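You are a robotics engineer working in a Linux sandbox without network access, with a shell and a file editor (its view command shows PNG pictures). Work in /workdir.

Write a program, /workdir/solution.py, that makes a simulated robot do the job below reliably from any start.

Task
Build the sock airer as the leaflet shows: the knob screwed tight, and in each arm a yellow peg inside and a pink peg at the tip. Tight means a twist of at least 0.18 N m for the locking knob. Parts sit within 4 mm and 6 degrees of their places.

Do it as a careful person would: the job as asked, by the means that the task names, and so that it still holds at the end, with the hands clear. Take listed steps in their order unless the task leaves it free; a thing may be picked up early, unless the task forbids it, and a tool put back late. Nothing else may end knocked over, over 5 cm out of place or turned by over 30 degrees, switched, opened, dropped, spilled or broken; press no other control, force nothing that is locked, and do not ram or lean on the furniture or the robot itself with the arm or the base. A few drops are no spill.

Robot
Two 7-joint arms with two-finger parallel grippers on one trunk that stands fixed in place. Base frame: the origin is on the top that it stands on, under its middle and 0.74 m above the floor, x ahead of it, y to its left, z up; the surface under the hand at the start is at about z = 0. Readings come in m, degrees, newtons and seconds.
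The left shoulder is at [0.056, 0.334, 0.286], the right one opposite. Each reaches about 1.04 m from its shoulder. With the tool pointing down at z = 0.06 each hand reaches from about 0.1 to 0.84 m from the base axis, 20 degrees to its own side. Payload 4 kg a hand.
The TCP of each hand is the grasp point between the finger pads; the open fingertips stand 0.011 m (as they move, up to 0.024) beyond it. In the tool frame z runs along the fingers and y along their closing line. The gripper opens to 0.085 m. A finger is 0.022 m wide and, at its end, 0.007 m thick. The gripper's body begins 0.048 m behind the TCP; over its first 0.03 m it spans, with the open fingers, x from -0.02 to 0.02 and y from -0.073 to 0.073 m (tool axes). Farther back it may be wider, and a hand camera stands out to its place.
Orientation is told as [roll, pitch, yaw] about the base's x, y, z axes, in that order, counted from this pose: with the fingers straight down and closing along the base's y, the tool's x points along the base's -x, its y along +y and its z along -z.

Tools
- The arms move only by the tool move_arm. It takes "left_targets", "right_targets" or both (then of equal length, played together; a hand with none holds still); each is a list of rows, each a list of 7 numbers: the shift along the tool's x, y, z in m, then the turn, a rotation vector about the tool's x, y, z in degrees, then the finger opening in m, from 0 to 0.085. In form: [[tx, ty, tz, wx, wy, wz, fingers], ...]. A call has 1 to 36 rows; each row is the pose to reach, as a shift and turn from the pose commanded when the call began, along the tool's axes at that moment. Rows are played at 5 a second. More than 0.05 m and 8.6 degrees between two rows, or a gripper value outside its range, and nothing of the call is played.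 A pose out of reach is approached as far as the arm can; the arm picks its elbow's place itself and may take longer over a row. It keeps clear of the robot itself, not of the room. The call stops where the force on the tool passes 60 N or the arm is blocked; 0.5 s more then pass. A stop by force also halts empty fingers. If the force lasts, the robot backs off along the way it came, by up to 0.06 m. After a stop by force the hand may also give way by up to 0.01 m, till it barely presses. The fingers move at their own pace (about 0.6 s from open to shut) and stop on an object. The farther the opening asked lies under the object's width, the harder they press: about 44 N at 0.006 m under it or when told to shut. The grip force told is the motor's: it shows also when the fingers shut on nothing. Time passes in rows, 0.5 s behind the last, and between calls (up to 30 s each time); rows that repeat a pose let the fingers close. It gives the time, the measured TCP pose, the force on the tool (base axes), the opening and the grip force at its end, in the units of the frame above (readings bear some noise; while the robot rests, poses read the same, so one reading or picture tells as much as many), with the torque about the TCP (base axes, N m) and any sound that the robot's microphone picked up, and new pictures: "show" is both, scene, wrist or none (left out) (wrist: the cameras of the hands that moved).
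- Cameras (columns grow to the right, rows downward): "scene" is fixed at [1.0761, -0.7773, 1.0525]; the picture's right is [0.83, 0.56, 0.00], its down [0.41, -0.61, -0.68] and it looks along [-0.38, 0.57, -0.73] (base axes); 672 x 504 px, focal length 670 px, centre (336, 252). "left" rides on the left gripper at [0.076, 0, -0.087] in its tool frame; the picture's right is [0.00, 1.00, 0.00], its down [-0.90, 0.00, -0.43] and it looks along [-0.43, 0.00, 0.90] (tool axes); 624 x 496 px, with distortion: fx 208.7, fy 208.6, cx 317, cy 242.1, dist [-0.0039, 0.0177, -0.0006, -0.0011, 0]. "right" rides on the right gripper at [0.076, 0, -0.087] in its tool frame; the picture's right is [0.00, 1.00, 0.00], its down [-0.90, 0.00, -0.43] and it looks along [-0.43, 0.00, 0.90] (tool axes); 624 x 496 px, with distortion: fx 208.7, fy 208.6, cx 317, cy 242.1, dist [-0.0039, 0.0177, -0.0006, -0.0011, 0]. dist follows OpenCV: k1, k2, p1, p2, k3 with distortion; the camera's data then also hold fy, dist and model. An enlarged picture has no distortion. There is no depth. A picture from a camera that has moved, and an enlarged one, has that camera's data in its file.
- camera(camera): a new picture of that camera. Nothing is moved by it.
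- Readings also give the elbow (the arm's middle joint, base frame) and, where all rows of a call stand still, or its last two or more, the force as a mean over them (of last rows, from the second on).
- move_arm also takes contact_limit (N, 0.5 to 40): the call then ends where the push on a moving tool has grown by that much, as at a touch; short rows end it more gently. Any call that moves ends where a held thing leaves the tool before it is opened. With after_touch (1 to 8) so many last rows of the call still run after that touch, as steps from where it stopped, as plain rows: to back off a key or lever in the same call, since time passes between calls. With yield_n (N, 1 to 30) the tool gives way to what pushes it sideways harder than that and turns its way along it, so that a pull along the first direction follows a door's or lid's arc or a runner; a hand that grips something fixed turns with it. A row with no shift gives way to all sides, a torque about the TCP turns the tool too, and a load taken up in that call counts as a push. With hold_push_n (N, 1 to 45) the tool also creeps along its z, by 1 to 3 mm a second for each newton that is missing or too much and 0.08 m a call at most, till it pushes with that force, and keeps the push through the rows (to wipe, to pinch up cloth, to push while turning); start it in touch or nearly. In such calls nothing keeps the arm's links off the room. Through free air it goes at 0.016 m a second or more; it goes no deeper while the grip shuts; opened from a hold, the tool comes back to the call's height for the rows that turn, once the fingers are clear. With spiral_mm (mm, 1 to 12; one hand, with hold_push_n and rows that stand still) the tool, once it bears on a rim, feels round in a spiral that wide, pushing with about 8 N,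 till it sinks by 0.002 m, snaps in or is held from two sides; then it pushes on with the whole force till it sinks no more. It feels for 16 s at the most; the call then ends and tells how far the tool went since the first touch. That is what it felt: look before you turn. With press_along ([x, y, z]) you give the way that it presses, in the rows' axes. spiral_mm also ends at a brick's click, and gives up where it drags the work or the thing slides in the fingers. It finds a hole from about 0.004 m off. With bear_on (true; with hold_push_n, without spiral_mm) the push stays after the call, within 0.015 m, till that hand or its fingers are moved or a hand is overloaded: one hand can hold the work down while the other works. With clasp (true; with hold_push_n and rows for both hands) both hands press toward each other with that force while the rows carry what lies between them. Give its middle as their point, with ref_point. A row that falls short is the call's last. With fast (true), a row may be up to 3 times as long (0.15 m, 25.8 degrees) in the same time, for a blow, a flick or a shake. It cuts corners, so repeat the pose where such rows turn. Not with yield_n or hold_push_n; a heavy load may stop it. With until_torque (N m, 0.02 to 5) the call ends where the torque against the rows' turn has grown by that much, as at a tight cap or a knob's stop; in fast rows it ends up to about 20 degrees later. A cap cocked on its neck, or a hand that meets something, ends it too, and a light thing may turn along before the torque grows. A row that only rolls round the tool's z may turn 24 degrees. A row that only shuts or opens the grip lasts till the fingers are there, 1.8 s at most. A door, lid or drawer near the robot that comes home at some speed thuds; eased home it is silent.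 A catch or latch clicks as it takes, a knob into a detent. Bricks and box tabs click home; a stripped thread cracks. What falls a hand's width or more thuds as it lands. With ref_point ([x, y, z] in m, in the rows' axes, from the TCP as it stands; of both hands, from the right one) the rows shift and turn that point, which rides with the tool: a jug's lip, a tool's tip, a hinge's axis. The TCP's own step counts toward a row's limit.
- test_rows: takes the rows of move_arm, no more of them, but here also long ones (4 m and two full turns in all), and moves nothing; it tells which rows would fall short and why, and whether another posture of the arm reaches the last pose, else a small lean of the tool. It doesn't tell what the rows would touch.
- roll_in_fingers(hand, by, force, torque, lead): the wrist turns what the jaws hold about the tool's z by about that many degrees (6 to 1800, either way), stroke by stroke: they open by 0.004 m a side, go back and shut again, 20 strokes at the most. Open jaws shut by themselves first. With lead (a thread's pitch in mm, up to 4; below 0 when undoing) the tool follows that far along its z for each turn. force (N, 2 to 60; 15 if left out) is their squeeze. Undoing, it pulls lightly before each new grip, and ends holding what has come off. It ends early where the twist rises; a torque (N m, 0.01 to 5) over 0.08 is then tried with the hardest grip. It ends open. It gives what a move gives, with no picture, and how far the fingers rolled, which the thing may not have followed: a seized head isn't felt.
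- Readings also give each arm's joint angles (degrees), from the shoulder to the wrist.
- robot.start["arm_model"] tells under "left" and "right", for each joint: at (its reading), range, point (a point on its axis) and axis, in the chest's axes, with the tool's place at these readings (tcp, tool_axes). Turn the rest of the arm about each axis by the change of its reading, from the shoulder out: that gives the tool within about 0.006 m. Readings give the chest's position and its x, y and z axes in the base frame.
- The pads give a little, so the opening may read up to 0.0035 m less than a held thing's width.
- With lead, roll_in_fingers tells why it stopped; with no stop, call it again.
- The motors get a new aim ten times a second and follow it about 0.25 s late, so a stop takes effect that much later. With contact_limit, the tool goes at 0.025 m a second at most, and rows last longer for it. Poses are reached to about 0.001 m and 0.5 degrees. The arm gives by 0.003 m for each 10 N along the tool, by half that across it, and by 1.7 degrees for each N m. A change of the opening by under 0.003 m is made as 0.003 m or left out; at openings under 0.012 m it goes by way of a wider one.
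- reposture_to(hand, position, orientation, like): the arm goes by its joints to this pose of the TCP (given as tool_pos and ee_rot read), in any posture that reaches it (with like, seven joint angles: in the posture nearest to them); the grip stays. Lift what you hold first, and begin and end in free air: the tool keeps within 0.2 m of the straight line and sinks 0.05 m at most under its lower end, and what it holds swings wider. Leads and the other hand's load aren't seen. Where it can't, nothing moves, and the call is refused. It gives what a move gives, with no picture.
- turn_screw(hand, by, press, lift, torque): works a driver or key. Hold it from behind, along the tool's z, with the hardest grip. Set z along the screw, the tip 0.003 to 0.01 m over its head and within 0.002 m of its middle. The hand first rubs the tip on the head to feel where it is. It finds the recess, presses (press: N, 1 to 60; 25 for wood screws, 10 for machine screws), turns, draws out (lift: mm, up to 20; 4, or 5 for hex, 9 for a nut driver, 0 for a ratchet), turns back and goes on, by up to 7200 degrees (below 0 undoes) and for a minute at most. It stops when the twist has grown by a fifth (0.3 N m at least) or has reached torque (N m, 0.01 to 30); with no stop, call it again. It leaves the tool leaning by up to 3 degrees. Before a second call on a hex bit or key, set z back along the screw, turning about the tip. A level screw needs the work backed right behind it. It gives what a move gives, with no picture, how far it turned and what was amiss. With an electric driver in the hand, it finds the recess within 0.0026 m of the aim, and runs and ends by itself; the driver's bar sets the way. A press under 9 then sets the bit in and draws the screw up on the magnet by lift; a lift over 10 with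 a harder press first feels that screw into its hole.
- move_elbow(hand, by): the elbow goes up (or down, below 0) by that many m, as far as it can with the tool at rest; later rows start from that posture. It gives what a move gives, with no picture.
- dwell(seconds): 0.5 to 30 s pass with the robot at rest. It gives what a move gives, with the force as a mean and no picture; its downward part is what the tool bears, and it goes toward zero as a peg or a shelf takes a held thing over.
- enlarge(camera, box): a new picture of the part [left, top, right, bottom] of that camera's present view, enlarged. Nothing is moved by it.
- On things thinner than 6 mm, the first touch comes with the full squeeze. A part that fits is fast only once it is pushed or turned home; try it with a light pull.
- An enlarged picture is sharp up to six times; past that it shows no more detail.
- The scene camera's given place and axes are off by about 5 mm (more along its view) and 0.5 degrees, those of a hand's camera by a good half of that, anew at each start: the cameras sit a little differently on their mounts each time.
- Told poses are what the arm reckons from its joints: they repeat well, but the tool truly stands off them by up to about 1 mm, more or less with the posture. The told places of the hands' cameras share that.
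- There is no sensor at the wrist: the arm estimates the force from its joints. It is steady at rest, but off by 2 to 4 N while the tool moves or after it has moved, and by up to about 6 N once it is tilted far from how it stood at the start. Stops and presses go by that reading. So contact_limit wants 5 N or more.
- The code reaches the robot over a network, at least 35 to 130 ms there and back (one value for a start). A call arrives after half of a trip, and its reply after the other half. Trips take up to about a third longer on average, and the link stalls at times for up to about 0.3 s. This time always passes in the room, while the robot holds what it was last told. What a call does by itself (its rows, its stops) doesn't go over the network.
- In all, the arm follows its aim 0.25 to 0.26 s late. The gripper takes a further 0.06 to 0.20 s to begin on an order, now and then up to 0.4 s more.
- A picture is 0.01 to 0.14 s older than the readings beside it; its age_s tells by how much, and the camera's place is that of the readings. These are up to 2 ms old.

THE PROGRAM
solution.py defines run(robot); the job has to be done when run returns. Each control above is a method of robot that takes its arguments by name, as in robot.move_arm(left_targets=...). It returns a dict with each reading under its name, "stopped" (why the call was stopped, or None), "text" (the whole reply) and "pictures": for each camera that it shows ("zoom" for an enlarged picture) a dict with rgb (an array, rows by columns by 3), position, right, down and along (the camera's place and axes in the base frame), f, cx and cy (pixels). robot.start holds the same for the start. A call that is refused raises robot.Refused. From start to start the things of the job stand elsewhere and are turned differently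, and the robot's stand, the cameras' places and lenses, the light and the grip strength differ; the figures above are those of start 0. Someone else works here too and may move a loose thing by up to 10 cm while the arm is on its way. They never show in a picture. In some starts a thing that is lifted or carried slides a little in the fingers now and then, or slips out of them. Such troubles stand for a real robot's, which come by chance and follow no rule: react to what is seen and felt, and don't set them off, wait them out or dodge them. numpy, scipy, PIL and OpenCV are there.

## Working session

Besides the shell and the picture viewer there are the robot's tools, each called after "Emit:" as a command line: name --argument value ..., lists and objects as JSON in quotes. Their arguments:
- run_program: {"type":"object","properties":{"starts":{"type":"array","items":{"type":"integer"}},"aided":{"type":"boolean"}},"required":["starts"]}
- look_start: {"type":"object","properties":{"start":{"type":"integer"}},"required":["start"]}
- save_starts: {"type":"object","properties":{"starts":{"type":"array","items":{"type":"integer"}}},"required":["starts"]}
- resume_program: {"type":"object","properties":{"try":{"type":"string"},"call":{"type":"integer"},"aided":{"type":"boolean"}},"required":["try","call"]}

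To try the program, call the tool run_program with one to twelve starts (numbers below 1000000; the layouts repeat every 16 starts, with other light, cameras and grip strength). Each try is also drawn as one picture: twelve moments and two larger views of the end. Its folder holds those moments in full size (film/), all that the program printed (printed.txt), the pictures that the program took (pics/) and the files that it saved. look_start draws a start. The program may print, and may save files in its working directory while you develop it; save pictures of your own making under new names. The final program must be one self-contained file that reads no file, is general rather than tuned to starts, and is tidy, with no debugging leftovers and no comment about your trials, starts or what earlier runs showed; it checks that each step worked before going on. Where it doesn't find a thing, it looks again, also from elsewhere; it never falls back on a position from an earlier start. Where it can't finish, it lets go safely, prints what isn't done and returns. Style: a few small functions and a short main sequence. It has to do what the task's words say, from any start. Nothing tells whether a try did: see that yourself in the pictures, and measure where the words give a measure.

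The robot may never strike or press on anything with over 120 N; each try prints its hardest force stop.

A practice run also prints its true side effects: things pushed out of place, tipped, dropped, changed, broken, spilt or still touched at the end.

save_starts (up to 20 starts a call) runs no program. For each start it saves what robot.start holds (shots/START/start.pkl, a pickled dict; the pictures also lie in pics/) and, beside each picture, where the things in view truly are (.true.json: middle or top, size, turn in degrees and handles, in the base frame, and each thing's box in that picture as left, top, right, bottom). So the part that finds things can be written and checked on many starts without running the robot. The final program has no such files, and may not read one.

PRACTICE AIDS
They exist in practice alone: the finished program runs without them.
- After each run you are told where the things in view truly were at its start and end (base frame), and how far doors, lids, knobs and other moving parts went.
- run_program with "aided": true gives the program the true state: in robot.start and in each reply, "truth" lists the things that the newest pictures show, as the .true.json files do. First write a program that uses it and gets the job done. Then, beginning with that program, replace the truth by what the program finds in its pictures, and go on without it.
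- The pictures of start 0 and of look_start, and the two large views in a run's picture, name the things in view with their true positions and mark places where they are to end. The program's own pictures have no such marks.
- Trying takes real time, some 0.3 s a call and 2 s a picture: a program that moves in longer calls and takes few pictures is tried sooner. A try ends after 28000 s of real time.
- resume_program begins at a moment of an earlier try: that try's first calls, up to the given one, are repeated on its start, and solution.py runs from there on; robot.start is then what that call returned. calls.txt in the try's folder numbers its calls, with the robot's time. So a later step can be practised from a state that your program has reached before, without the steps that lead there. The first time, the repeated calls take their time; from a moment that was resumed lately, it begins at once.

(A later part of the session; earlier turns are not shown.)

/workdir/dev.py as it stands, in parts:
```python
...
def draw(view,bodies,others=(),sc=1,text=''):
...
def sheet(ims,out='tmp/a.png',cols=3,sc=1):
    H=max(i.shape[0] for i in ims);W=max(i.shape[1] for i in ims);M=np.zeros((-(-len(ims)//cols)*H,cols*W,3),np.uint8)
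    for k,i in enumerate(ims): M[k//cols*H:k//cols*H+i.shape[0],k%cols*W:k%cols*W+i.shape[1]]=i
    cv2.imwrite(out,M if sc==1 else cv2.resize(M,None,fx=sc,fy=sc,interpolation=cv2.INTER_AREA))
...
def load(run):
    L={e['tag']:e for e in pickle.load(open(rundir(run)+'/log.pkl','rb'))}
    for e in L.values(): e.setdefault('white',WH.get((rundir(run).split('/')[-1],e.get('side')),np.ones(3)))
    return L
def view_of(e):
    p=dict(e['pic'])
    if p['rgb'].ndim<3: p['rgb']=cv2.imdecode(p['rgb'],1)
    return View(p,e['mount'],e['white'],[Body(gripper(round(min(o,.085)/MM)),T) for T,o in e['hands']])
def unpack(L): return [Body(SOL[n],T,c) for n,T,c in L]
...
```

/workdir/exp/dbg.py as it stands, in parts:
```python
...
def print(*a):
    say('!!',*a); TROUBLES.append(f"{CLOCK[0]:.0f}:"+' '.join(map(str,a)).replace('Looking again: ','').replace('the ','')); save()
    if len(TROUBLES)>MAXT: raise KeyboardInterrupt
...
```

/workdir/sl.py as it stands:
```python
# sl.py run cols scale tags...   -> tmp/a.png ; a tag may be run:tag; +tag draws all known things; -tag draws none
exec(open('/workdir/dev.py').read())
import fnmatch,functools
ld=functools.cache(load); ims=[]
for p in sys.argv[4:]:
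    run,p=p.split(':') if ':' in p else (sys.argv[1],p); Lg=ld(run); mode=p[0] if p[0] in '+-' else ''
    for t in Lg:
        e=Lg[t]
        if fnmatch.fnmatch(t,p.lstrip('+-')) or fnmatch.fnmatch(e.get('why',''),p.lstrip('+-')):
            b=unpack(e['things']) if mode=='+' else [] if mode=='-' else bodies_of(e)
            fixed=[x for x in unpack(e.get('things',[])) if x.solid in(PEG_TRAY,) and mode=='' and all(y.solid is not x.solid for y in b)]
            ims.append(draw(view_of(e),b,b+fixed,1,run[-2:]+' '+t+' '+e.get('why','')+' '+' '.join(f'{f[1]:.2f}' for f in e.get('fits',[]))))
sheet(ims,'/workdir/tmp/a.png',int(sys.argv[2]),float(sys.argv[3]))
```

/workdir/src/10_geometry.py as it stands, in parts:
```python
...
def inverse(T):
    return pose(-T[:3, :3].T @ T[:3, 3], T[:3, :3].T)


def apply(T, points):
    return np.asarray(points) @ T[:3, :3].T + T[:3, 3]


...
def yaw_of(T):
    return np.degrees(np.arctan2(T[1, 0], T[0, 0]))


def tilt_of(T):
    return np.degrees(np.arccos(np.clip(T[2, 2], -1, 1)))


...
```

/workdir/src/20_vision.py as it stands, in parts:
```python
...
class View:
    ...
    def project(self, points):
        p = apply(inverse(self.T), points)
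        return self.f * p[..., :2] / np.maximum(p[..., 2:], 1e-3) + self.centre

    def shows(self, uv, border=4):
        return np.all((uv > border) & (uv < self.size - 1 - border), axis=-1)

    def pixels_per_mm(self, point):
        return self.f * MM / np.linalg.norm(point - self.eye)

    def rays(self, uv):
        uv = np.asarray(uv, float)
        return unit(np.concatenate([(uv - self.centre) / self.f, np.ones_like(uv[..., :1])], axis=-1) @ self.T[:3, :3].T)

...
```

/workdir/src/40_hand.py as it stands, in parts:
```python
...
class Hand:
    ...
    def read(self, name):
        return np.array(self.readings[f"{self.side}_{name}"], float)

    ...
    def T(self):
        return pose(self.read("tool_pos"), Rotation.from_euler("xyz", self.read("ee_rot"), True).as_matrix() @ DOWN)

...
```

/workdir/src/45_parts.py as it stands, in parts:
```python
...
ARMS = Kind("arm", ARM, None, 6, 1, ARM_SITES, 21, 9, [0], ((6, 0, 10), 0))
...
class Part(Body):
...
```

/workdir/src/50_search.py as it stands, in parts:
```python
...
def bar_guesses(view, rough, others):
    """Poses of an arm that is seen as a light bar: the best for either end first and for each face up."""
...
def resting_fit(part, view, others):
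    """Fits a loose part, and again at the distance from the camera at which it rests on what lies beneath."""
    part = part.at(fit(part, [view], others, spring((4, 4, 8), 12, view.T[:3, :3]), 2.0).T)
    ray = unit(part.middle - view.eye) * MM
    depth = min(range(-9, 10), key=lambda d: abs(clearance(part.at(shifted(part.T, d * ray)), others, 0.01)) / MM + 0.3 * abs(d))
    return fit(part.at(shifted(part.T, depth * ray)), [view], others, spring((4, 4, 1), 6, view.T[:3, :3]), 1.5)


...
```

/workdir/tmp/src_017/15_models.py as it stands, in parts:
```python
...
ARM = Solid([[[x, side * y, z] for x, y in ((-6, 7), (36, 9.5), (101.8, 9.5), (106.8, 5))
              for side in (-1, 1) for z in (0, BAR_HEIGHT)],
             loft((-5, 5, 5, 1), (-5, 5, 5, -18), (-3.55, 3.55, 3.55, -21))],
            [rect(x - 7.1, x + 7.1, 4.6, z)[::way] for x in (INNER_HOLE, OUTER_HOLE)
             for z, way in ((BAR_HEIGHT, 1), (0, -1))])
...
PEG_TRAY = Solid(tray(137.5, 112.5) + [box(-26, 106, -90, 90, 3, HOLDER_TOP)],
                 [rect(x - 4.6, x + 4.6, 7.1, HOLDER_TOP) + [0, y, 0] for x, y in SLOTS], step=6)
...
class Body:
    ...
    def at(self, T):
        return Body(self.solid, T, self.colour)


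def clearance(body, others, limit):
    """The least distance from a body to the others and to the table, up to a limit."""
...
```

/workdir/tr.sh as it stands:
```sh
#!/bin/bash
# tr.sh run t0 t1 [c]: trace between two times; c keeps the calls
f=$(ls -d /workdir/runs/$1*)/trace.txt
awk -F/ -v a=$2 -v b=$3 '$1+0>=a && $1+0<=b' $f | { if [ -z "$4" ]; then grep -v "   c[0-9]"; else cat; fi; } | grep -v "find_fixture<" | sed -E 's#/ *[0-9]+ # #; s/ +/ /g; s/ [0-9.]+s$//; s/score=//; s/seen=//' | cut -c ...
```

View /workdir/tmp/a.png

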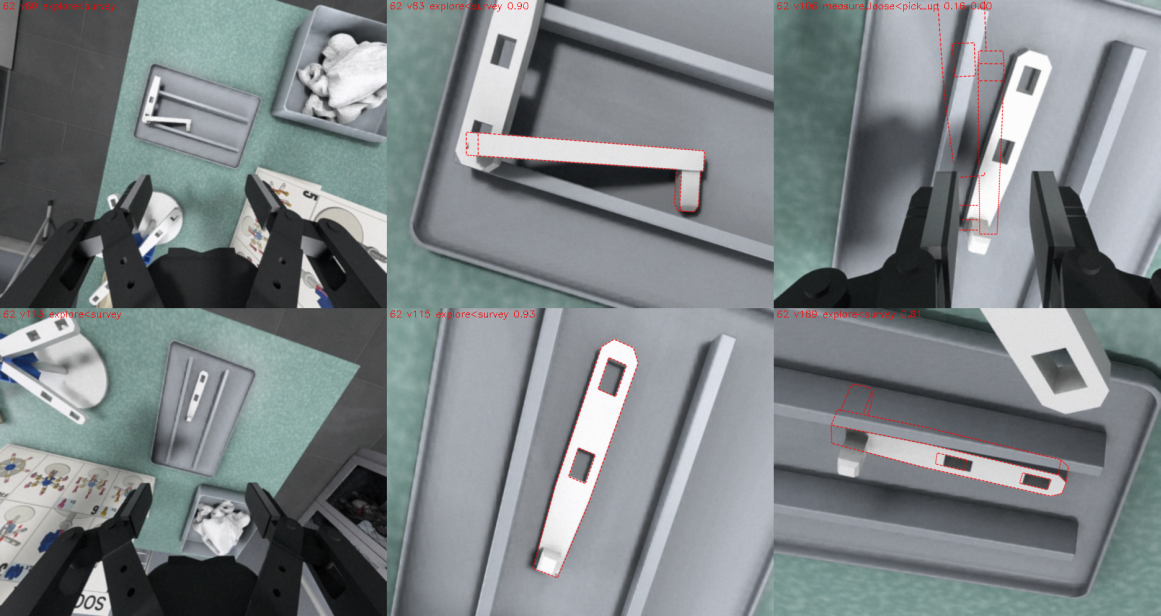

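```bash
cd /workdir && W=160 ./tr.sh 020_start62 760 960 | grep -v "explore<survey.*peg\|>> explore\|withdraw\| 0.00 0 cov\|_TRAY" | head -60; echo ...; W=170 ./tr.sh 020_start62 1425 1640 | grep -v "explore<survey.*pink\|>> explore\|withdraw\| 0.00 0 cov\|_TRAY" | head -70
```

```text
 825.2 idn v301 explore<survey arm p=[476.7 588.1 7.8] yaw=135.2 tilt=91.9 0.59 345 cov=1.00
 825.2 >> pick_up arm
 825.2 plan handover {'cost': 1.966, 'grasp': ((3, 345, -1), 19), 'opening': 39, 'release': 24}
 825.2 plan pickup {'cost': 6.322, 'part': array([477., 588., 8.]), 'hand': 'left', 'grasp': ((5, 195, 1), 10), 'opening': 24}
 851.7 truth pink sock peg [0.25, 0.337, 0.029] 135.0 0 [0.005, 0.053]
 851.7 fit v302 measure_loose<pick_up ARM p=[476.7 588.1 7.8] yaw=135.2 tilt=91.9 0.23 308 cov=1.00 d=[-0. -0. 0. 0. -0. 0.]
 851.7 !! Looking again: the arm is not where it was.
 851.7 >> take_stock 
 875.8 >> survey arm
 881.9 idn v311 explore<survey arm p=[ 648. -188.9 19.2] yaw=39.2 tilt=10.4 0.84 412 cov=1.00
 888.7 idn v314 explore<survey locking knob p=[140.8 202.5 4.4] yaw=31.7 tilt=0.3 0.73 317 cov=1.00
 888.7 >> pick_up arm
 888.7 plan pickup {'cost': 5.506, 'part': array([ 648., -189., 19.]), 'hand': 'right', 'grasp': ((1, 0, -1), 19), 'opening': 28}
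 901.4 truth airer arm [0.695, -0.155, 0.02] 39.0 180 [0.004, 0.035]
 901.4 fit v327 measure_loose<pick_up ARM p=[ 648. -188.9 19.2] yaw=39.2 tilt=10.4 0.14 321 cov=1.00 d=[-0. -0. 0. 0. -0. 0.]
 901.4 idn v327 measure_loose<pick_up arm p=[ 654.6 -186.5 14.6] yaw=39.4 tilt=179.5 0.92 292 cov=1.00 d=[ 6.6 2.4 -4.6 131.4 107.6 -1.7]
 901.4 plan handover {'cost': 0.0, 'grasp': ((1, 0, 1), 19), 'opening': 39, 'release': 24}
 901.4 plan pickup {'cost': 12.164, 'part': array([ 655., -186., 15.]), 'hand': 'right', 'grasp': ((13, 180, -1), 10), 'opening': 19}
 906.8 truth airer arm [0.695, -0.155, 0.02] 39.0 180 [0.004, 0.035]
 906.8 fit v328 measure_loose<pick_up ARM p=[ 654.4 -186.3 14.6] yaw=39.4 tilt=179.5 0.75 349 cov=1.00 d=[-0.2 0.2 -0. -0. 0. 0. ]
 906.8 idn v328 measure_loose<pick_up arm p=[ 653.9 -186.6 14.6] yaw=39.4 tilt=179.3 0.90 349 cov=1.00 d=[-0.7 -0.1 -0. -0.3 0. -0.1]
 906.8 plan handover {'cost': 0.0, 'grasp': ((1, 0, 1), 19), 'opening': 39, 'release': 24}
 906.8 plan pickup {'cost': 11.434, 'part': array([ 654., -187., 15.]), 'hand': 'right', 'grasp': ((13, 180, -1), 10), 'opening': 19}
 918.7 fit v329 held_fit<measure_held ARM p=[ 654.4 -184.7 113.2] yaw=38.7 tilt=179.3 0.91 159 cov=1.00 d=[-0.1 0.4 -1.2 0.5 -0.1 -0.7]
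 918.7 plan handover {'cost': 0.0, 'grasp': ((1, 0, 1), 19), 'opening': 39, 'release': 24}
 918.7 >> pass_over right 
 922.5 fit v330 held_fit<measure_held ARM p=[490. 3.3 249.5] yaw=-1.1 tilt=89.4 0.95 155 cov=1.00 d=[ 0.1 -0.1 -0.2 0. -0.1 0. ]
 927.6 fit v331 held_fit<measure_held ARM p=[491.1 4.7 247.9] yaw=-0.6 tilt=89.6 0.93 328 cov=1.00 d=[ 1.2 1.4 -1.6 -0.2 0.2 0. ]
 937.2 fit v332 held_fit<measure_held ARM p=[491.2 4.4 247.4] yaw=-0.8 tilt=89.7 0.91 281 cov=1.00 d=[ 0. -0.3 -0.5 -0.1 0.1 -0.3]
 937.2 >> insert left 
...
1429.5 << push 0.02448373983379331
1429.5 fit v384 held_fit<measure_held yellowPEG p=[452.7 95.8 138. ] yaw=107.5 tilt=0.6 0.82 36 cov=1.00 d=[ 0.7 -2.9 1.7 0.2 -0.1 0.6]
1429.5 >> leave_in_seat right 
1432.1 >> inspect right yellow peg
1432.1 fit v385 measure_seat<inspect ARM p=[464.4 53.2 130.6] yaw=108.0 tilt=0.0 0.26 229 cov=1.00 d=[-4.1 0.4 -0. -0. 0. 1.3]
1432.1 truth yellow sock peg [0.452, 0.099, 0.132] 107.0 2 [0.108, 0.157]
1432.1 fit v386 seated_fit<inspect yellowPEG p=[452. 98.5 141.1] yaw=108.1 tilt=0.8 0.98 74 cov=1.00 d=[-2.1 -2.1 3. 0.6 0.5 1.4]
1432.1 << inspect home True
1432.1 >> pick_up yellow peg
1432.1 plan handover {'cost': 0.2, 'grasp': ((0, 0, -1), 12), 'opening': 32, 'release': 27}
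1432.1 plan pickup {'cost': 8.125, 'part': array([182., 206., 19.]), 'hand': 'right', 'grasp': ((3, 225, -1), 13), 'opening': 22}
1436.9 truth pink sock peg [0.25, 0.273, 0.029] 135.0 0 [0.005, 0.053]
1436.9 fit v387 measure_loose<pick_up yellowPEG p=[182.1 205.9 19.5] yaw=-67.0 tilt=137.6 0.12 138 cov=0.96 d=[-0. 0. 0. -0. -0. 0.]
1436.9 idn v387 measure_loose<pick_up yellow peg p=[181.1 203.5 20.1] yaw=-60.4 tilt=160.6 0.44 143 cov=1.00 d=[ -1. -2.3 0.6 9.4 -22.1 2.1]
1436.9 plan handover {'cost': 0.2, 'grasp': ((0, 0, -1), 12), 'opening': 32, 'release': 27}
1436.9 plan pickup {'cost': 6.501, 'part': array([181., 203., 20.]), 'hand': 'right', 'grasp': ((3, 210, -1), 13), 'opening': 27}
1440.3 truth pink sock peg [0.25, 0.273, 0.029] 135.0 0 [0.005, 0.053]
1440.3 fit v388 measure_loose<pick_up yellowPEG p=[181.2 203.5 20.1] yaw=-60.4 tilt=160.6 0.15 148 cov=0.98 d=[ 0. -0. -0. -0. 0. 0.]
1440.3 idn v388 measure_loose<pick_up yellow peg p=[182.1 203.5 17.3] yaw=-61.9 tilt=80.3 0.46 128 cov=1.00 d=[ 1. -0. -2.8 -44.5 69.5 8. ]
1440.3 plan handover None
1440.3 plan handover None
1440.3 plan handover None
1440.3 plan pickup {'cost': 13.028, 'part': array([182., 203., 17.]), 'hand': 'right', 'grasp': ((1, 315, -1), 21), 'opening': 35}
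1445.9 truth pink sock peg [0.25, 0.273, 0.029] 135.0 0 [0.005, 0.053]
1445.9 fit v389 measure_loose<pick_up yellowPEG p=[182.1 203.5 17.3] yaw=-61.9 tilt=80.3 0.09 89 cov=0.78 d=[0. 0. 0. 0. 0. 0.]
1445.9 idn v389 measure_loose<pick_up yellow peg p=[179.1 203.5 14. ] yaw=-62.2 tilt=83.4 0.53 98 cov=1.00 d=[-3. -0. -3.3 -0.9 -3.9 -0.4]
1445.9 plan handover None
1445.9 plan handover {'cost': 2.341, 'grasp': ((1, 15, -1), 21), 'opening': 41, 'release': 27}
1445.9 plan handover {'cost': 0.47, 'grasp': ((0, 0, -1), 12), 'opening': 26, 'release': 27}
1445.9 plan handover None
1445.9 plan handover None
1445.9 plan handover None
1445.9 plan pickup {'cost': 12.949, 'part': array([179., 203., 14.]), 'hand': 'right', 'grasp': ((1, 315, -1), 21), 'opening': 35}
1458.7 !! Looking again: the fingers did not get the part.
1458.7 >> take_stock 
1486.7 >> survey yellow peg
1492.6 idn v398 explore<survey yellow peg p=[185.7 207.5 11.1] yaw=-75.4 tilt=116.6 0.63 104 cov=1.00
1492.6 >> pick_up yellow peg
1492.6 plan handover None
1492.6 plan handover None
1492.6 plan handover None
1492.6 plan handover None
1492.6 plan handover None
1492.6 plan handover None
1492.6 plan handover None
1492.6 plan handover None
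1492.6 plan handover None
1492.6 plan handover None
1492.6 plan pickup None
1492.6 !! Looking again: there is no room to grip the yellow peg.
1492.6 >> take_stock 
1520.9 >> survey yellow peg
1526.7 idn v413 explore<survey yellow peg p=[191.3 211.9 31.3] yaw=-69.9 tilt=9.9 0.49 95 cov=0.98
1526.7 >> pick_up yellow peg
1526.7 plan pickup {'cost': 2.557, 'part': array([191., 212., 31.]), 'hand': 'right', 'grasp': ((1, 345, 1), 21), 'opening': 35}
1533.3 truth pink sock peg [0.25, 0.273, 0.029] 135.0 0 [0.005, 0.053]
1533.3 fit v420 measure_loose<pick_up yellowPEG p=[191.4 212. 31.3] yaw=-69.9 tilt=9.9 0.14 98 cov=0.98 d=[ 0. 0. -0. 0. 0. 0.]
1533.3 idn v420 measure_loose<pick_up yellow peg p=[184.6 208.7 17. ] yaw=-70.8 tilt=131.1 0.46 98 cov=0.99 d=[ -6.8 -3.3 -14.3 43.2 -114.5 6.3]
1533.3 plan handover {'cost': 1.322, 'grasp': ((0, 0, -1), 12), 'opening': 32, 'release': 27}
1533.3 plan handover None
1533.3 plan handover None
1533.3 plan handover {'cost': 0.72, 'grasp': ((0, 0, -1), 12), 'opening': 32, 'release': 27}
1533.3 plan pickup {'cost': 11.692, 'part': array([185., 209., 17.]), 'hand': 'right', 'grasp': ((3, 240, 1), 13), 'opening': 22}
1538.4 truth pink sock peg [0.25, 0.273, 0.029] 135.0 0 [0.005, 0.053]
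1538.4 fit v421 measure_loose<pick_up yellowPEG p=[184.6 208.6 17. ] yaw=-70.8 tilt=131.1 0.20 126 cov=0.98 d=[ 0. -0. 0. 0. -0. 0.]
1538.4 idn v421 measure_loose<pick_up yellow peg p=[184.9 208.4 14.3] yaw=-70.4 tilt=130.9 0.50 122 cov=0.98 d=[ 0.4 -0.3 -2.7 -2.2 -0.6 0.3]
1538.4 plan handover None
1538.4 plan handover {'cost': 0.72, 'grasp': ((0, 0, -1), 12), 'opening': 32, 'release': 27}
1538.4 plan pickup {'cost': 10.028, 'part': array([185., 208., 14.]), 'hand': 'right', 'grasp': ((3, 240, 1), 13), 'opening': 22}
1549.7 !! Looking again: the fingers did not get the part.
```

```bash
cd /workdir && python3 sl.py 020_start62 3 0.62 -v88 -v387 -v388 -v389 -v398 -v413 -v420 -v421 v385
```

```text
(no output)
```

View /workdir/tmp/a.png

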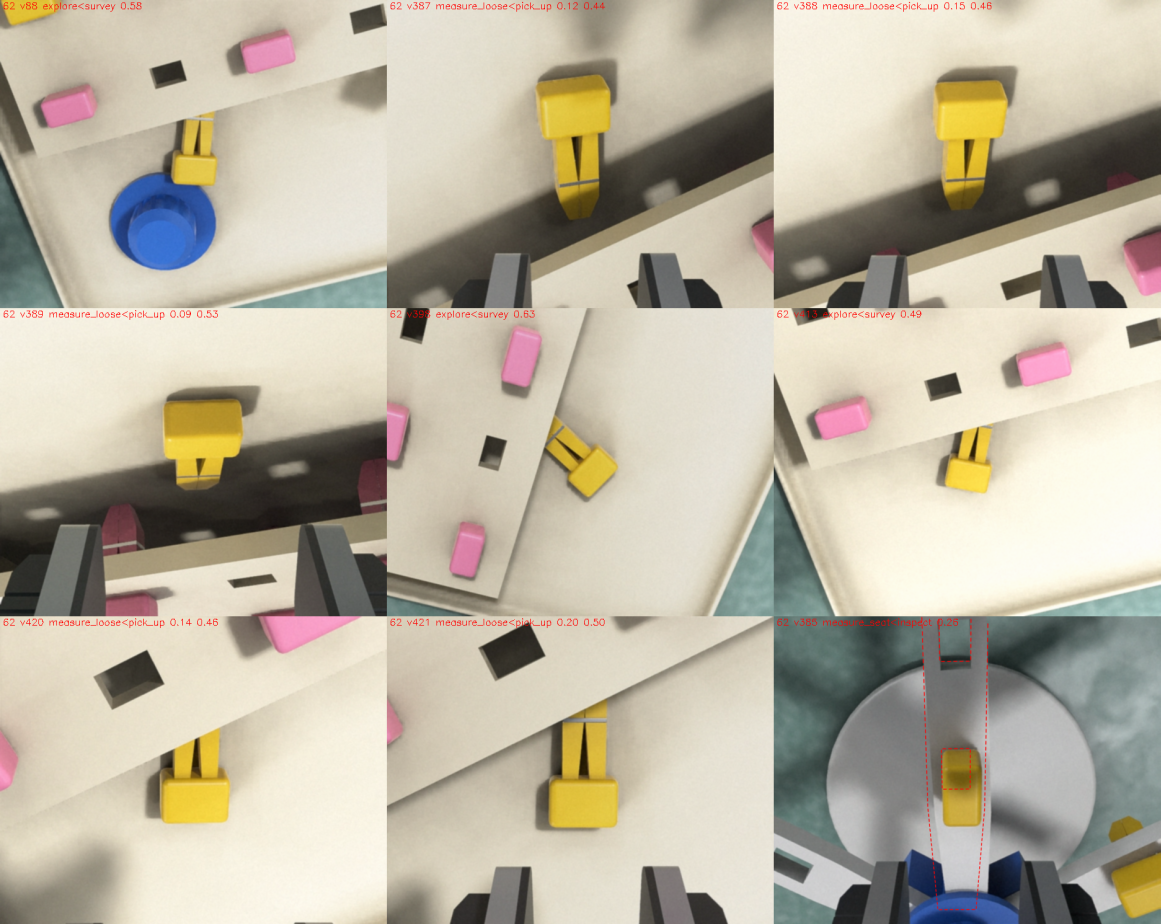

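```bash
cd /workdir && cat dev.py | head -70; python3 - <<'E'
exec(open('/workdir/dev.py').read())
out=[]
for run in ['020_start62','020_start52','020_start55','020_start58']:
    L=load(run)
    for t,e in L.items():
        tr=[b for b in unpack(e.get('things',[])) if b.solid is PEG_TRAY]
        if not tr: continue
        v=view_of(e); T=tr[0].T
        c=apply(T,[0.04,0,0.02]); uv=v.project(c)
        d=apply(inverse(T),v.eye)-[0.04,0,0.02]
        el=np.degrees(np.arctan2(d[2],np.hypot(d[0],d[1])))
        if v.shows(uv,40) and el<50 and apply(inverse(v.T),c)[2]>0: out.append((run,t,round(el),round(np.degrees(np.arctan2(d[1],d[0]))),round(v.pixels_per_mm(c),1)))
print(sorted(out,key=lambda o:o[2])[:30])
E
```

```text
# development helpers: load the sources, draw overlays
import glob,pickle,json,time,sys
for f in sorted(glob.glob('/workdir/src/*.py')): exec(compile(open(f).read(),f,'exec'))
np.set_printoptions(precision=2,suppress=True,linewidth=170)
def draw(view,bodies,others=(),sc=1,text=''):
    im=cv2.resize(view.image[:,:,::-1].clip(0,255).astype(np.uint8),None,fx=sc,fy=sc,interpolation=cv2.INTER_CUBIC)
    for b in bodies:
        i,o=visible_edges(b,view,[x for x in others if x is not b]);e=b.solid.edges
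        p=view.project(apply(b.T,e.points[i]-e.along[i]*.3));q=view.project(apply(b.T,e.points[i]+e.along[i]*.3))
        col={'pink':(255,0,0),'yellow':(0,0,0),'blue':(0,255,255)}.get(b.colour,(0,0,255))
        for a,c in zip(p,q): cv2.line(im,tuple(((a+.5)*sc*16-8).astype(int)),tuple(((c+.5)*sc*16-8).astype(int)),col,1,cv2.LINE_AA,4)
    cv2.putText(im,text,(4,14),0,0.5,(0,0,255),1)
    return im
def sheet(ims,out='tmp/a.png',cols=3,sc=1):
    H=max(i.shape[0] for i in ims);W=max(i.shape[1] for i in ims);M=np.zeros((-(-len(ims)//cols)*H,cols*W,3),np.uint8)
    for k,i in enumerate(ims): M[k//cols*H:k//cols*H+i.shape[0],k%cols*W:k%cols*W+i.shape[1]]=i
    cv2.imwrite(out,M if sc==1 else cv2.resize(M,None,fx=sc,fy=sc,interpolation=cv2.INTER_AREA))
def show6(x): return np.round(x*[1e3,1e3,1e3,57.3,57.3,57.3],2)
SOL=dict(STAND=STAND,HEXAGON=HEXAGON,STUD=STUD,HUB=HUB,ARM=ARM,KNOB=KNOB,PEG=PEG,PEG_TRAY=PEG_TRAY,ARM_TRAY=ARM_TRAY,LEAFLET=LEAFLET,COLUMN=COLUMN,UPPER_ARM=UPPER_ARM,FOREARM=FOREARM)
def rundir(run): return glob.glob(f'/workdir/runs/{run}*')[0]
WH=pickle.load(open('/workdir/tmp/white.pkl','rb'))
def load(run):
    L={e['tag']:e for e in pickle.load(open(rundir(run)+'/log.pkl','rb'))}
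    for e in L.values(): e.setdefault('white',WH.get((rundir(run).split('/')[-1],e.get('side')),np.ones(3)))
    return L
def view_of(e):
    p=dict(e['pic'])
    if p['rgb'].ndim<3: p['rgb']=cv2.imdecode(p['rgb'],1)
    return View(p,e['mount'],e['white'],[Body(gripper(round(min(o,.085)/MM)),T) for T,o in e['hands']])
def unpack(L): return [Body(SOL[n],T,c) for n,T,c in L]
def bodies_of(e): return unpack(e.get('bodies',[]))
[('020_start62', 'v389', 18, 166, np.float64(4.1)), ('020_start55', 'v76', 24, -123, np.float64(0.9)), ('020_start52', 'v12', 28, -88, np.float64(0.3)), ('020_start58', 'v12', 28, -88, np.float64(0.3)), ('020_start55', 'v74', 30, -119, np.float64(0.8)), ('020_start62', 'v77', 33, -109, np.float64(0.3)), ('020_start62', 'v110', 33, -109, np.float64(0.3)), ('020_start62', 'v193', 33, -108, np.float64(0.3)), ('020_start62', 'v306', 33, -108, np.float64(0.3)), ('020_start62', 'v393', 33, -109, np.float64(0.3)), ('020_start62', 'v408', 33, -109, np.float64(0.3)), ('020_start62', 'v425', 33, -109, np.float64(0.3)), ('020_start62', 'v441', 33, -109, np.float64(0.3)), ('020_start55', 'v140', 33, -108, np.float64(0.3)), ('020_start55', 'v176', 33, -108, np.float64(0.3)), ('020_start62', 'v53', 35, -79, np.float64(0.9)), ('020_start62', 'v62', 35, -91, np.float64(1.2)), ('020_start52', 'v41', 36, -88, np.float64(1.4)), ('020_start52', 'v64', 36, -78, np.float64(0.9)), ('020_start58', 'v39', 36, -108, np.float64(1.3)), ('020_start52', 'v43', 37, -92, np.float64(1.4)), ('020_start55', 'v39', 37, -106, np.float64(1.4)), ('020_start62', 'v281', 41, -95, np.float64(0.4)), ('020_start62', 'v282', 41, -95, np.float64(2.5)), ('020_start62', 'v164', 42, -94, np.float64(0.5)), ('020_start62', 'v165', 42, -94, np.float64(1.5)), ('020_start62', 'v169', 42, -94, np.float64(3.2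)), ('020_start62', 'v173', 42, -94, np.float64(3.2)), ('020_start62', 'v174', 42, -94, np.float64(3.0)), ('020_start62', 'v175', 42, -94, np.float64(3.1))]
```

```bash
cd /workdir && python3 - <<'E'
exec(open('/workdir/dev.py').read())
ims=[]
for run,t in [('020_start62','v389'),('020_start62','v165'),('020_start62','v387'),('020_start62','v85')]:
    e=load(run)[t]; v=view_of(e); tr=[b for b in unpack(e['things']) if b.solid is PEG_TRAY]
    v.image=255*(v.image/255)**0.7
    ims.append(draw(v,tr,tr,1,t))
sheet(ims,'tmp/a.png',2,1)
E
```

```text
(no output)
```

View /workdir/tmp/a.png

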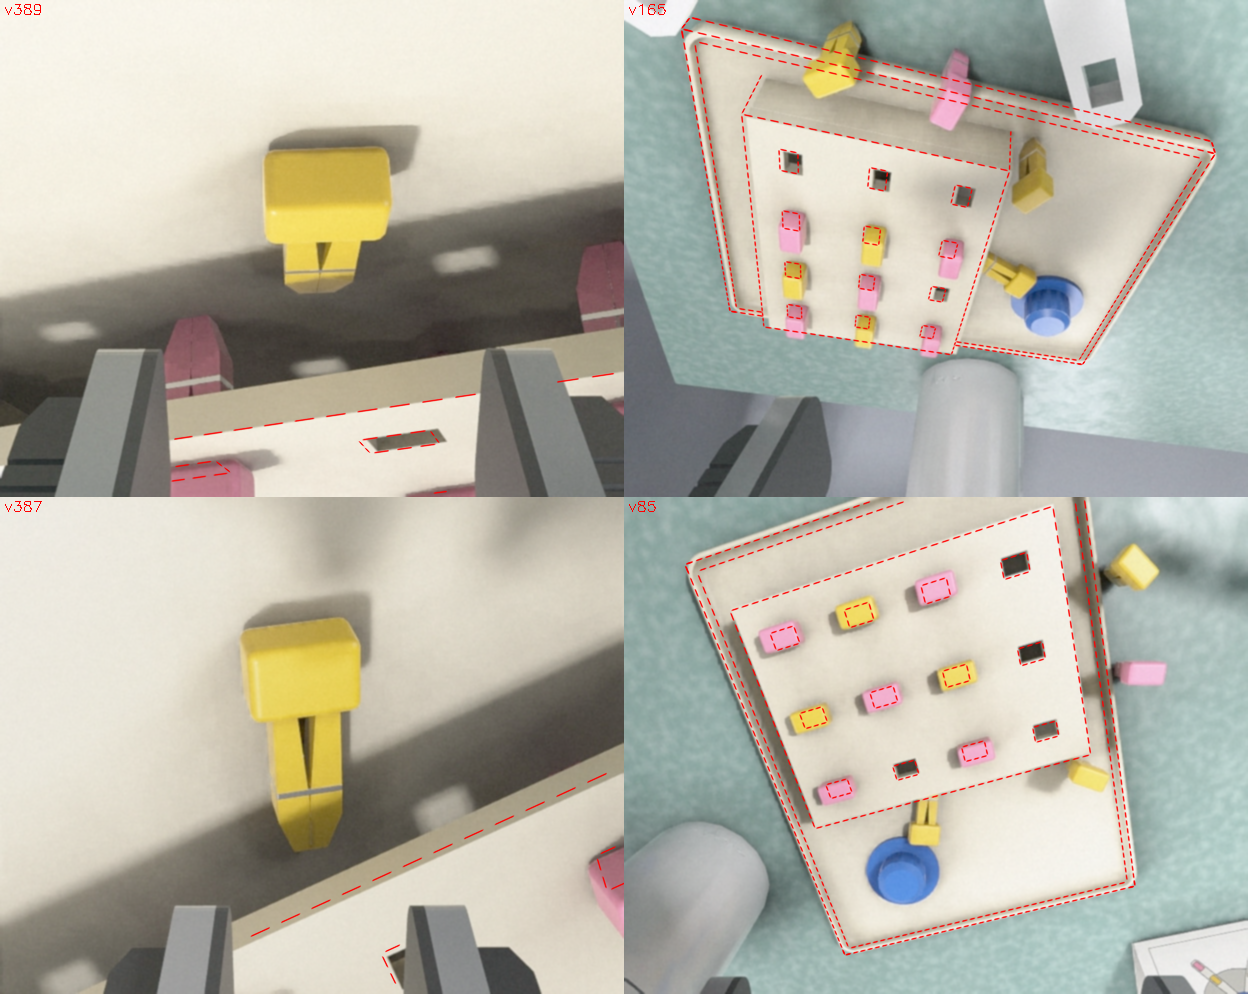

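```bash
cd /workdir && python3 - <<'E'
exec(open('/workdir/dev.py').read())
L=load('020_start62')
for t,pts in (('v389',[((300,422),(300,373)),((450,398),(450,352))]),('v387',[((350,880),(350,860))])):
    e=L[t]; v=view_of(e); tr=[b for b in unpack(e['things']) if b.solid is PEG_TRAY][0]
    for col in (260,330,420,460):
        prof=v.image[:,col].mean(1); g=np.gradient(prof); rows=[r for r in range(300,440) if g[r]>4 and g[r]>=g[r-1] and g[r]>g[r+1]]
        eye=apply(inverse(tr.T),v.eye); rays=v.rays(np.c_[[col]*len(rows),rows])@tr.T[:3,:3]
        if len(rows)>=2:
            top=eye+rays[-1]*(0.038-eye[2])/rays[-1][2]; low=eye+rays[-2]*(top[0]-eye[0])/rays[-2][0]
            print(t,col,rows,top*1e3,low*1e3)
for t in ('v115','v198','v311','v106','v189'):
    e=L[t]; v=view_of(e); others=[b for b in unpack(e['things']) if not(b.solid is ARM and b.T[2,3]<0.1)]; rough=e['fits'][-1][0]; part=Part(ARMS,rough)
    fits=[resting_fit(part.at(T),v,others) for T in bar_guesses(v,rough,others)]
    print(t)
    for f in sorted(fits,key=lambda f:-f.evidence)[:7]: print('  ',f.T[:3,3]*1e3,f'{yaw_of(f.T):.0f} tilt {tilt_of(f.T):.0f} sc {f.score:.2f} seen {f.seen:.0f} weak {f.weakest:.2f} ev {f.evidence:.0f} clear {clearance(part.at(f.T),others,0.01)*1e3:.1f}')
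E
```

```text
v389 260 [385, 426] [-25.92   0.42  38.  ] [-25.92   0.69  30.01]
v389 330 [359, 374, 415] [-26.22  14.06  38.  ] [-26.22  14.56  30.14]
v389 420 [359, 402] [-25.99  30.81  38.  ] [-25.99  31.64  29.91]
v389 460 [353, 396] [-26.01  38.09  38.  ] [-26.01  39.03  29.98]
v387 330 [380, 409] [-24.65  10.35  38.  ] [-24.65  12.29  30.06]
v387 420 [307, 339, 368] [-24.62  28.11  38.  ] [-24.62  30.69  30.08]
v115
   [ 655.25 -186.84   14.91] 39 tilt 180 sc 0.95 seen 415 weak 0.89 ev 248 clear 0.3
   [ 655.25 -186.84   14.94] 39 tilt 180 sc 0.95 seen 415 weak 0.89 ev 248 clear 0.3
   [ 654.88 -187.41   13.41] 39 tilt 4 sc 0.94 seen 385 weak 0.79 ev 226 clear -7.9
   [ 655.32 -187.75   12.66] 39 tilt 7 sc 0.93 seen 385 weak 0.76 ev 221 clear -8.8
   [ 655.43 -186.51   25.2 ] 39 tilt 174 sc 0.87 seen 400 weak 0.78 ev 208 clear 0.8
   [ 655.19 -187.81   15.63] 39 tilt 7 sc 0.89 seen 384 weak 0.86 ev 207 clear -5.8
   [ 653.56 -183.23    4.69] 40 tilt 60 sc 0.57 seen 456 weak 0.35 ev 101 clear -9.8
v198
   [ 654.61 -187.25   14.53] 39 tilt 180 sc 0.93 seen 403 weak 0.83 ev 232 clear 0.5
   [ 652.01 -189.46   16.76] 40 tilt 5 sc 0.84 seen 366 weak 0.80 ev 181 clear -4.6
   [ 654.68 -187.54   20.4 ] 40 tilt 9 sc 0.84 seen 364 weak 0.52 ev 180 clear -2.0
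   [ 656.28 -186.41   26.69] 40 tilt 172 sc 0.77 seen 410 weak 0.44 ev 174 clear -1.5
   [ 650.76 -190.18    8.61] 39 tilt 169 sc 0.70 seen 396 weak 0.44 ev 140 clear -2.5
   [ 648.49 -191.82   12.78] 39 tilt 7 sc 0.69 seen 365 weak 0.35 ev 125 clear -8.6
   [ 647.06 -187.41   17.34] 39 tilt 60 sc 0.50 seen 481 weak 0.27 ev 71 clear -0.9
v311
   [ 648.39 -188.01   24.97] 39 tilt 12 sc 0.82 seen 442 weak 0.53 ev 206 clear -0.6
   [ 647.87 -188.97   19.45] 39 tilt 10 sc 0.83 seen 412 weak 0.49 ev 198 clear -2.0
   [ 652.14 -189.1    16.37] 39 tilt 6 sc 0.89 seen 345 weak 0.72 ev 187 clear -5.0
   [ 649.65 -191.17   16.14] 40 tilt 166 sc 0.75 seen 429 weak 0.35 ev 172 clear 0.3
   [ 653.95 -188.02   14.71] 39 tilt 179 sc 0.92 seen 278 weak 0.89 ev 159 clear -0.4
   [ 654.94 -185.2    31.77] 38 tilt 168 sc 0.75 seen 386 weak 0.44 ev 156 clear -2.0
   [ 648.84 -188.05    5.46] 40 tilt 54 sc 0.54 seen 420 weak 0.36 ev 81 clear -10.4
v106
   [ 651.67 -167.39   38.89] 54 tilt 28 sc 0.38 seen 148 weak 0.19 ev 5 clear -11.6
   [ 634.12 -172.9    49.  ] 51 tilt 88 sc 0.39 seen 77 weak 0.23 ev 3 clear -4.9
   [ 643.47 -177.86   25.77] 51 tilt 96 sc 0.36 seen 135 weak 0.34 ev 1 clear -4.0
   [ 645.91 -167.96   42.94] 53 tilt 62 sc 0.35 seen 232 weak 0.22 ev -1 clear -4.2
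   [ 696.65 -110.34    7.79] -129 tilt 87 sc 0.29 seen 98 weak 0.10 ev -6 clear -4.0
   [ 644.85 -181.59    4.51] 55 tilt 92 sc 0.30 seen 120 weak 0.26 ev -6 clear -3.9
   [ 635.54 -174.1    28.45] 53 tilt 89 sc 0.27 seen 86 weak 0.14 ev -7 clear -4.1
v189
   [ 655.73 -185.75   14.14] 39 tilt 180 sc 0.93 seen 285 weak 0.82 ev 165 clear -0.5
   [ 655.25 -185.12   14.76] 39 tilt 179 sc 0.93 seen 285 weak 0.81 ev 164 clear -0.6
   [ 651.46 -181.24    9.09] 37 tilt 2 sc 0.90 seen 234 weak 0.71 ev 130 clear -12.0
   [ 641.86 -173.39   18.97] 41 tilt 3 sc 0.81 seen 276 weak 0.43 ev 128 clear -2.7
   [ 649.44 -179.09   11.46] 36 tilt 3 sc 0.89 seen 234 weak 0.64 ev 126 clear -9.7
   [ 641.1  -160.53   38.07] 37 tilt 176 sc 0.57 seen 394 weak 0.32 ev 86 clear -3.8
   [ 652.23 -182.64   13.7 ] 35 tilt 51 sc 0.75 seen 188 weak 0.53 ev 76 clear -2.4
```

```bash
cd /workdir && W=190 ./tr.sh 020_start52 880 903 c | tail -22; echo; W=190 ./tr.sh 020_start52 1020 1052 | tail -12; echo;  W=190 ./tr.sh 020_start52 1070 1420 | grep -E "survey|!!|pick_up [a-z]" | grep -v "_TRAY\|>> explore" | head -40
```

```text
 893.2 << inspect home True
 893.2 >> review 
 895.2 c613 r 4 travel<go p=[473.8 -58.6 297.5] F=[2.5 0.9 0.6] op=85.2 
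 895.2 fit v145 review<mount_all ARM p=[517.8 -65.7 130.8] yaw=15.3 tilt=0.0 0.78 403 cov=1.00 d=[-0.1 1.7 0.2 -0. -0. -1.7]
 895.2 fit v145 review<mount_all ARM p=[500.5 -51.4 130.5] yaw=78.7 tilt=0.6 0.81 314 cov=1.00 d=[-2.5 -0.8 -0.1 -0. 0.6 0.8]
 895.2 fit v145 review<mount_all ARM p=[479.1 -56.5 130.6] yaw=139.1 tilt=0.3 0.95 229 cov=1.00 d=[ 0.7 -0.1 -0. -0. -0.3 3.5]
 895.2 fit v145 review<mount_all ARM p=[473.3 -78.4 130.7] yaw=-165.3 tilt=0.3 0.81 301 cov=1.00 d=[0.3 1.5 0.1 0.1 0.3 0.3]
 895.2 fit v145 review<mount_all ARM p=[488.3 -94.3 129.9] yaw=-104.5 tilt=8.9 0.92 295 cov=1.00 d=[-2. 1.1 -0.7 1.3 8.8 0.4]
 895.2 fit v145 review<mount_all ARM p=[512.4 -88.2 130.6] yaw=-44.8 tilt=0.3 0.87 226 cov=1.00 d=[ 0.7 0.8 0. -0. -0.3 -0.8]
 895.2 fit v145 review<mount_all blueKNOB p=[495.6 -72.2 141. ] yaw=15.1 tilt=0.6 0.82 294 cov=1.00 d=[-1.1 -0. 0.4 0.1 0.5 -0. ]
 895.2 fit v145 review<mount_all yellowPEG p=[566.1 -52.3 140.6] yaw=12.6 tilt=0.1 0.55 86 cov=1.00 d=[ 0.7 0.7 -0. 0. -0.1 -0.8]
 895.2 fit v145 review<mount_all yellowPEG p=[510.7 -0.8 140.7] yaw=-104.5 tilt=0.4 0.92 78 cov=1.00 d=[ 0.4 1.6 0.1 0. -0.4 -0. ]
 895.2 fit v145 review<mount_all yellowPEG p=[441.1 -23.6 140.5] yaw=137.8 tilt=0.8 0.93 73 cov=1.00 d=[ 1.6 2. -0.1 -0.1 0.8 -1.4]
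 895.2 fit v145 review<mount_all yellowPEG p=[424.9 -90.8 140.6] yaw=-162.6 tilt=0.2 0.85 75 cov=1.00 d=[ 0.2 0.4 -0. 0. -0.2 0.5]
 895.2 fit v145 review<mount_all yellowPEG p=[ 477.6 -142.5 140.6] yaw=77.6 tilt=0.6 0.97 83 cov=1.00 d=[ 1.8 0.2 -0. -0. -0.6 -0.3]
 895.2 fit v145 review<mount_all yellowPEG p=[ 547.4 -123.1 140.4] yaw=-43.5 tilt=1.3 0.97 87 cov=1.00 d=[ 2.9 1. -0.2 -0.3 1.3 1.8]
 895.2 >> pick_up pink peg
 895.2 plan pickup {'cost': 2.911, 'part': array([477., 223., 38.]), 'hand': 'right', 'grasp': ((0, 15, -1), 12), 'opening': 26}
 901.9 c615 r 11 travel<go p=[480.7 206.1 141.8] F=[ 3.2 3.6 17.1] op=26.9 [ 58. 51. 22. 63. -32. 60. -120.] 
 901.9 !! Looking again: the right hand found no way to its goal.
 901.9 >> take_stock 
 901.9 >> withdraw right 

1029.5 plan pickup {'cost': 5.925, 'part': array([471., 242., 105.]), 'hand': 'left', 'grasp': ((0, 345, -1), 12), 'opening': 26}
1034.2 truth pink sock peg [0.464, 0.232, 0.074] 174.0 30 [0.05, 0.098]
1034.2 fit v174 measure_loose<pick_up pinkPEG p=[470.7 242. 104.7] yaw=170.6 tilt=26.1 0.02 47 cov=0.68 d=[ 0. -0. -0. -0. 0. -0.]
1034.2 idn v174 measure_loose<pick_up pink peg p=[465.5 243.2 90.1] yaw=159.5 tilt=40.7 0.65 89 cov=1.00 d=[ -5.2 1.2 -14.6 6.8 16.6 -12.3]
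1034.2 plan pickup {'cost': 7.709, 'part': array([466., 243., 90.]), 'hand': 'left', 'grasp': ((0, 330, -1), 12), 'opening': 26}
1038.3 truth pink sock peg [0.464, 0.232, 0.074] 174.0 30 [0.05, 0.098]
1038.3 fit v175 measure_loose<pick_up pinkPEG p=[465.5 243.2 90.1] yaw=159.5 tilt=40.7 0.21 70 cov=0.89 d=[ 0. -0. -0. 0. 0. 0.]
1038.3 idn v175 measure_loose<pick_up pink peg p=[480.6 240.5 104.4] yaw=170.5 tilt=29.3 0.47 85 cov=1.00 d=[ 15. -2.6 14.3 -4.7 -12.5 11.8]
1038.3 plan pickup {'cost': 5.621, 'part': array([481., 241., 104.]), 'hand': 'left', 'grasp': ((0, 345, -1), 12), 'opening': 26}
1051.0 !! Looking again: the fingers did not get the part.
1051.0 >> take_stock 
1051.0 >> withdraw left 

1096.2 >> survey pink peg
1108.9 idn v189 explore<survey pink peg p=[258.6 371.3 12.2] yaw=-40.3 tilt=76.7 0.63 158 cov=1.00
1108.9 >> pick_up pink peg
1122.9 fit v190 measure_loose<pick_up pinkPEG p=[258.6 371.3 12.2] yaw=-40.3 tilt=76.7 0.06 108 cov=0.75 d=[ 0. -0. -0. -0. 0. -0.]
1122.9 idn v190 measure_loose<pick_up pink peg p=[255.5 370.9 6.7] yaw=-42.2 tilt=85.0 0.66 143 cov=1.00 d=[-3.1 -0.5 -5.5 5.7 -6.1 -2. ]
1134.2 fit v191 measure_loose<pick_up pinkPEG p=[255.5 371. 6.7] yaw=-42.2 tilt=85.0 0.42 137 cov=1.00 d=[-0. 0.1 -0. -0. -0. -0. ]
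1134.2 idn v191 measure_loose<pick_up pink peg p=[255.8 371.3 6.4] yaw=-42.4 tilt=84.9 0.66 137 cov=1.00 d=[ 0.2 0.5 -0.3 -0.1 -0.1 -0.1]
1332.7 !! Looking again: no pink peg is in sight.
1350.9 >> survey pink peg
1360.6 idn v241 explore<survey pink peg p=[509.3 186.4 38. ] yaw=178.2 tilt=0.1 0.77 74 cov=1.00
1360.6 idn v242 explore<survey pink peg p=[466.4 233.4 38. ] yaw=177.5 tilt=0.1 0.94 74 cov=1.00
1360.6 idn v243 explore<survey pink peg p=[554.5 229.9 38. ] yaw=177.6 tilt=0.0 0.89 79 cov=1.00
1360.6 idn v244 explore<survey pink peg p=[513.1 275.4 38. ] yaw=177.6 tilt=0.1 0.96 81 cov=1.00
1360.6 >> pick_up pink peg
1364.9 fit v245 measure_loose<pick_up pinkPEG p=[554.7 229.9 37.9] yaw=177.6 tilt=0.0 0.85 74 cov=1.00 d=[ 0.2 -0.1 -0.1 0. 0. 0. ]
1364.9 idn v245 measure_loose<pick_up pink peg p=[554.9 229.8 38. ] yaw=177.7 tilt=0.0 0.93 74 cov=1.00 d=[ 0.4 -0.1 0. -0.1 -0. 0.1]
1405.8 >> pick_up pink peg
1412.6 fit v252 measure_loose<pick_up pinkPEG p=[466.5 233.4 38. ] yaw=177.5 tilt=0.1 0.40 74 cov=1.00 d=[ 0.1 0. -0. -0. 0. 0. ]
1412.6 idn v252 measure_loose<pick_up pink peg p=[466.6 234.1 38. ] yaw=177.6 tilt=0.0 0.94 74 cov=1.00 d=[ 0.2 0.7 0. 0.1 -0. 0.2]
```

```bash
cd /workdir && ls runs/020_start52 runs/020_start52/film | head -50; W=200 ./tr.sh 020_start52 895 935 c | grep -v " fit " | head -30; W=200 ./tr.sh 020_start55 975 993 c | tail -12
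```

```text
runs/020_start52:
calls.txt
film
film.png
log.pkl
pics
printed.txt
room.pkl
solution.py
trace.txt

runs/020_start52/film:
00_0s.png
01_43s.png
02_99s.png
03_141s.png
04_202s.png
05_314s.png
06_485s.png
07_828s.png
08_970s.png
09_1136s.png
10_1397s.png
11_1556s.png
 895.2 c613 r 4 travel<go p=[473.8 -58.6 297.5] F=[2.5 0.9 0.6] op=85.2 
 895.2 >> pick_up pink peg
 895.2 plan pickup {'cost': 2.911, 'part': array([477., 223., 38.]), 'hand': 'right', 'grasp': ((0, 15, -1), 12), 'opening': 26}
 901.9 c615 r 11 travel<go p=[480.7 206.1 141.8] F=[ 3.2 3.6 17.1] op=26.9 [ 58. 51. 22. 63. -32. 60. -120.] 
 901.9 !! Looking again: the right hand found no way to its goal.
 901.9 >> take_stock 
 901.9 >> withdraw right 
 905.4 c616 r 14 withdraw<take_stock p=[479. 201.7 167.5] F=[ 2.8 0. -0.3] op=25.7 [ 57. 50. 23. 59. -31. 66. -122.] 
 905.4 << withdraw True
 911.0 c617 r 21 travel<park p=[ 424.2 -539.8 357.6] F=[1.6 0.9 0.7] op=25.7 [-6. 16. 33. 81. -9. 86. 9.] 
 913.0 c618 l 6 travel<go p=[480.1 330.3 359.9] F=[0.5 0. 0.2] op=26.9 [-1. 15. -2. 80. 1. 86. -0.] 
 915.9 c620 l 7 travel<go p=[404.1 90.2 360.1] F=[0. 0.1 0.4] op=26.9 [ 22. 16. -17. 79. 5. 86. -4.] 
 918.2 c622 l 4 travel<go p=[444.4 60.2 360.5] F=[-0.7 -0.1 1.2] op=26.9 
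 921.6 c624 l 13 travel<park p=[422.8 540.3 357.6] F=[0.3 0.5 0.2] op=26.9 [-18. 15. 16. 80. -4. 86. 4.] 
 924.2 c625 r 6 travel<go p=[ 478.1 -332. 359.1] F=[ 2.8 0.6 -0.6] op=25.7 [16. 14. 22. 81. -5. 86. 6.] 
 926.4 c627 r 7 travel<go p=[402.6 -87.5 360.1] F=[1.6 0.7 0.1] op=25.7 [38. 14. 5. 80. -1. 86. 2.] 
 928.7 c629 r 4 travel<go p=[445.8 -61.9 359.9] F=[ 2.7 1. -0.7] op=25.7 
 982.7 c683 r 1 trim<push p=[485.5 -97.7 169.1] F=[1.3 0. 7. ] op=12.0 
 983.5 c684 r 1 trim<push p=[484.2 -97.5 175.5] F=[ 1.3 0.4 -4. ] op=12.0 
 984.3 c685 r 1 trim<push p=[484.7 -94.9 180. ] F=[-0.5 0.4 -7.2] op=12.0 
 984.3 << push 0.016699983213501794
 984.3 fit v172 held_fit<measure_held pinkPEG p=[485.2 -95.4 149.6] yaw=-42.0 tilt=1.3 0.70 32 cov=0.85 d=[ 0.1 0.1 -1.5 0. 0.5 0.4]
 984.3 fit v172 held_fit<measure_held pinkPEG p=[487.3 -97.2 156.8] yaw=-41.0 tilt=49.8 0.74 37 cov=1.00 d=[ 2.2 -1.7 5.8 -34.6 -36.5 0.6]
 984.3 >> withdraw right 
 989.4 c687 r 20 withdraw<try_seat p=[485.4 -95.6 242.4] F=[ 1.5 -0.2 0.6] op=12.0 [ -8. 61. -96. 82. 62. 100. 60.] 
 989.4 << withdraw True
 992.4 c688 r 7 travel<go p=[ 531.9 -109.6 242.9] F=[ 0. -2.3 1.2] op=12.0 [-16. 79. -99. 52. 38. 105. 87.] stopped in row 7 (right hand): the arm was blocked (upper arm on something outside); the com
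 992.4 !! Looking again: the right hand found no way to its goal.
 992.4 >> take_stock 
```

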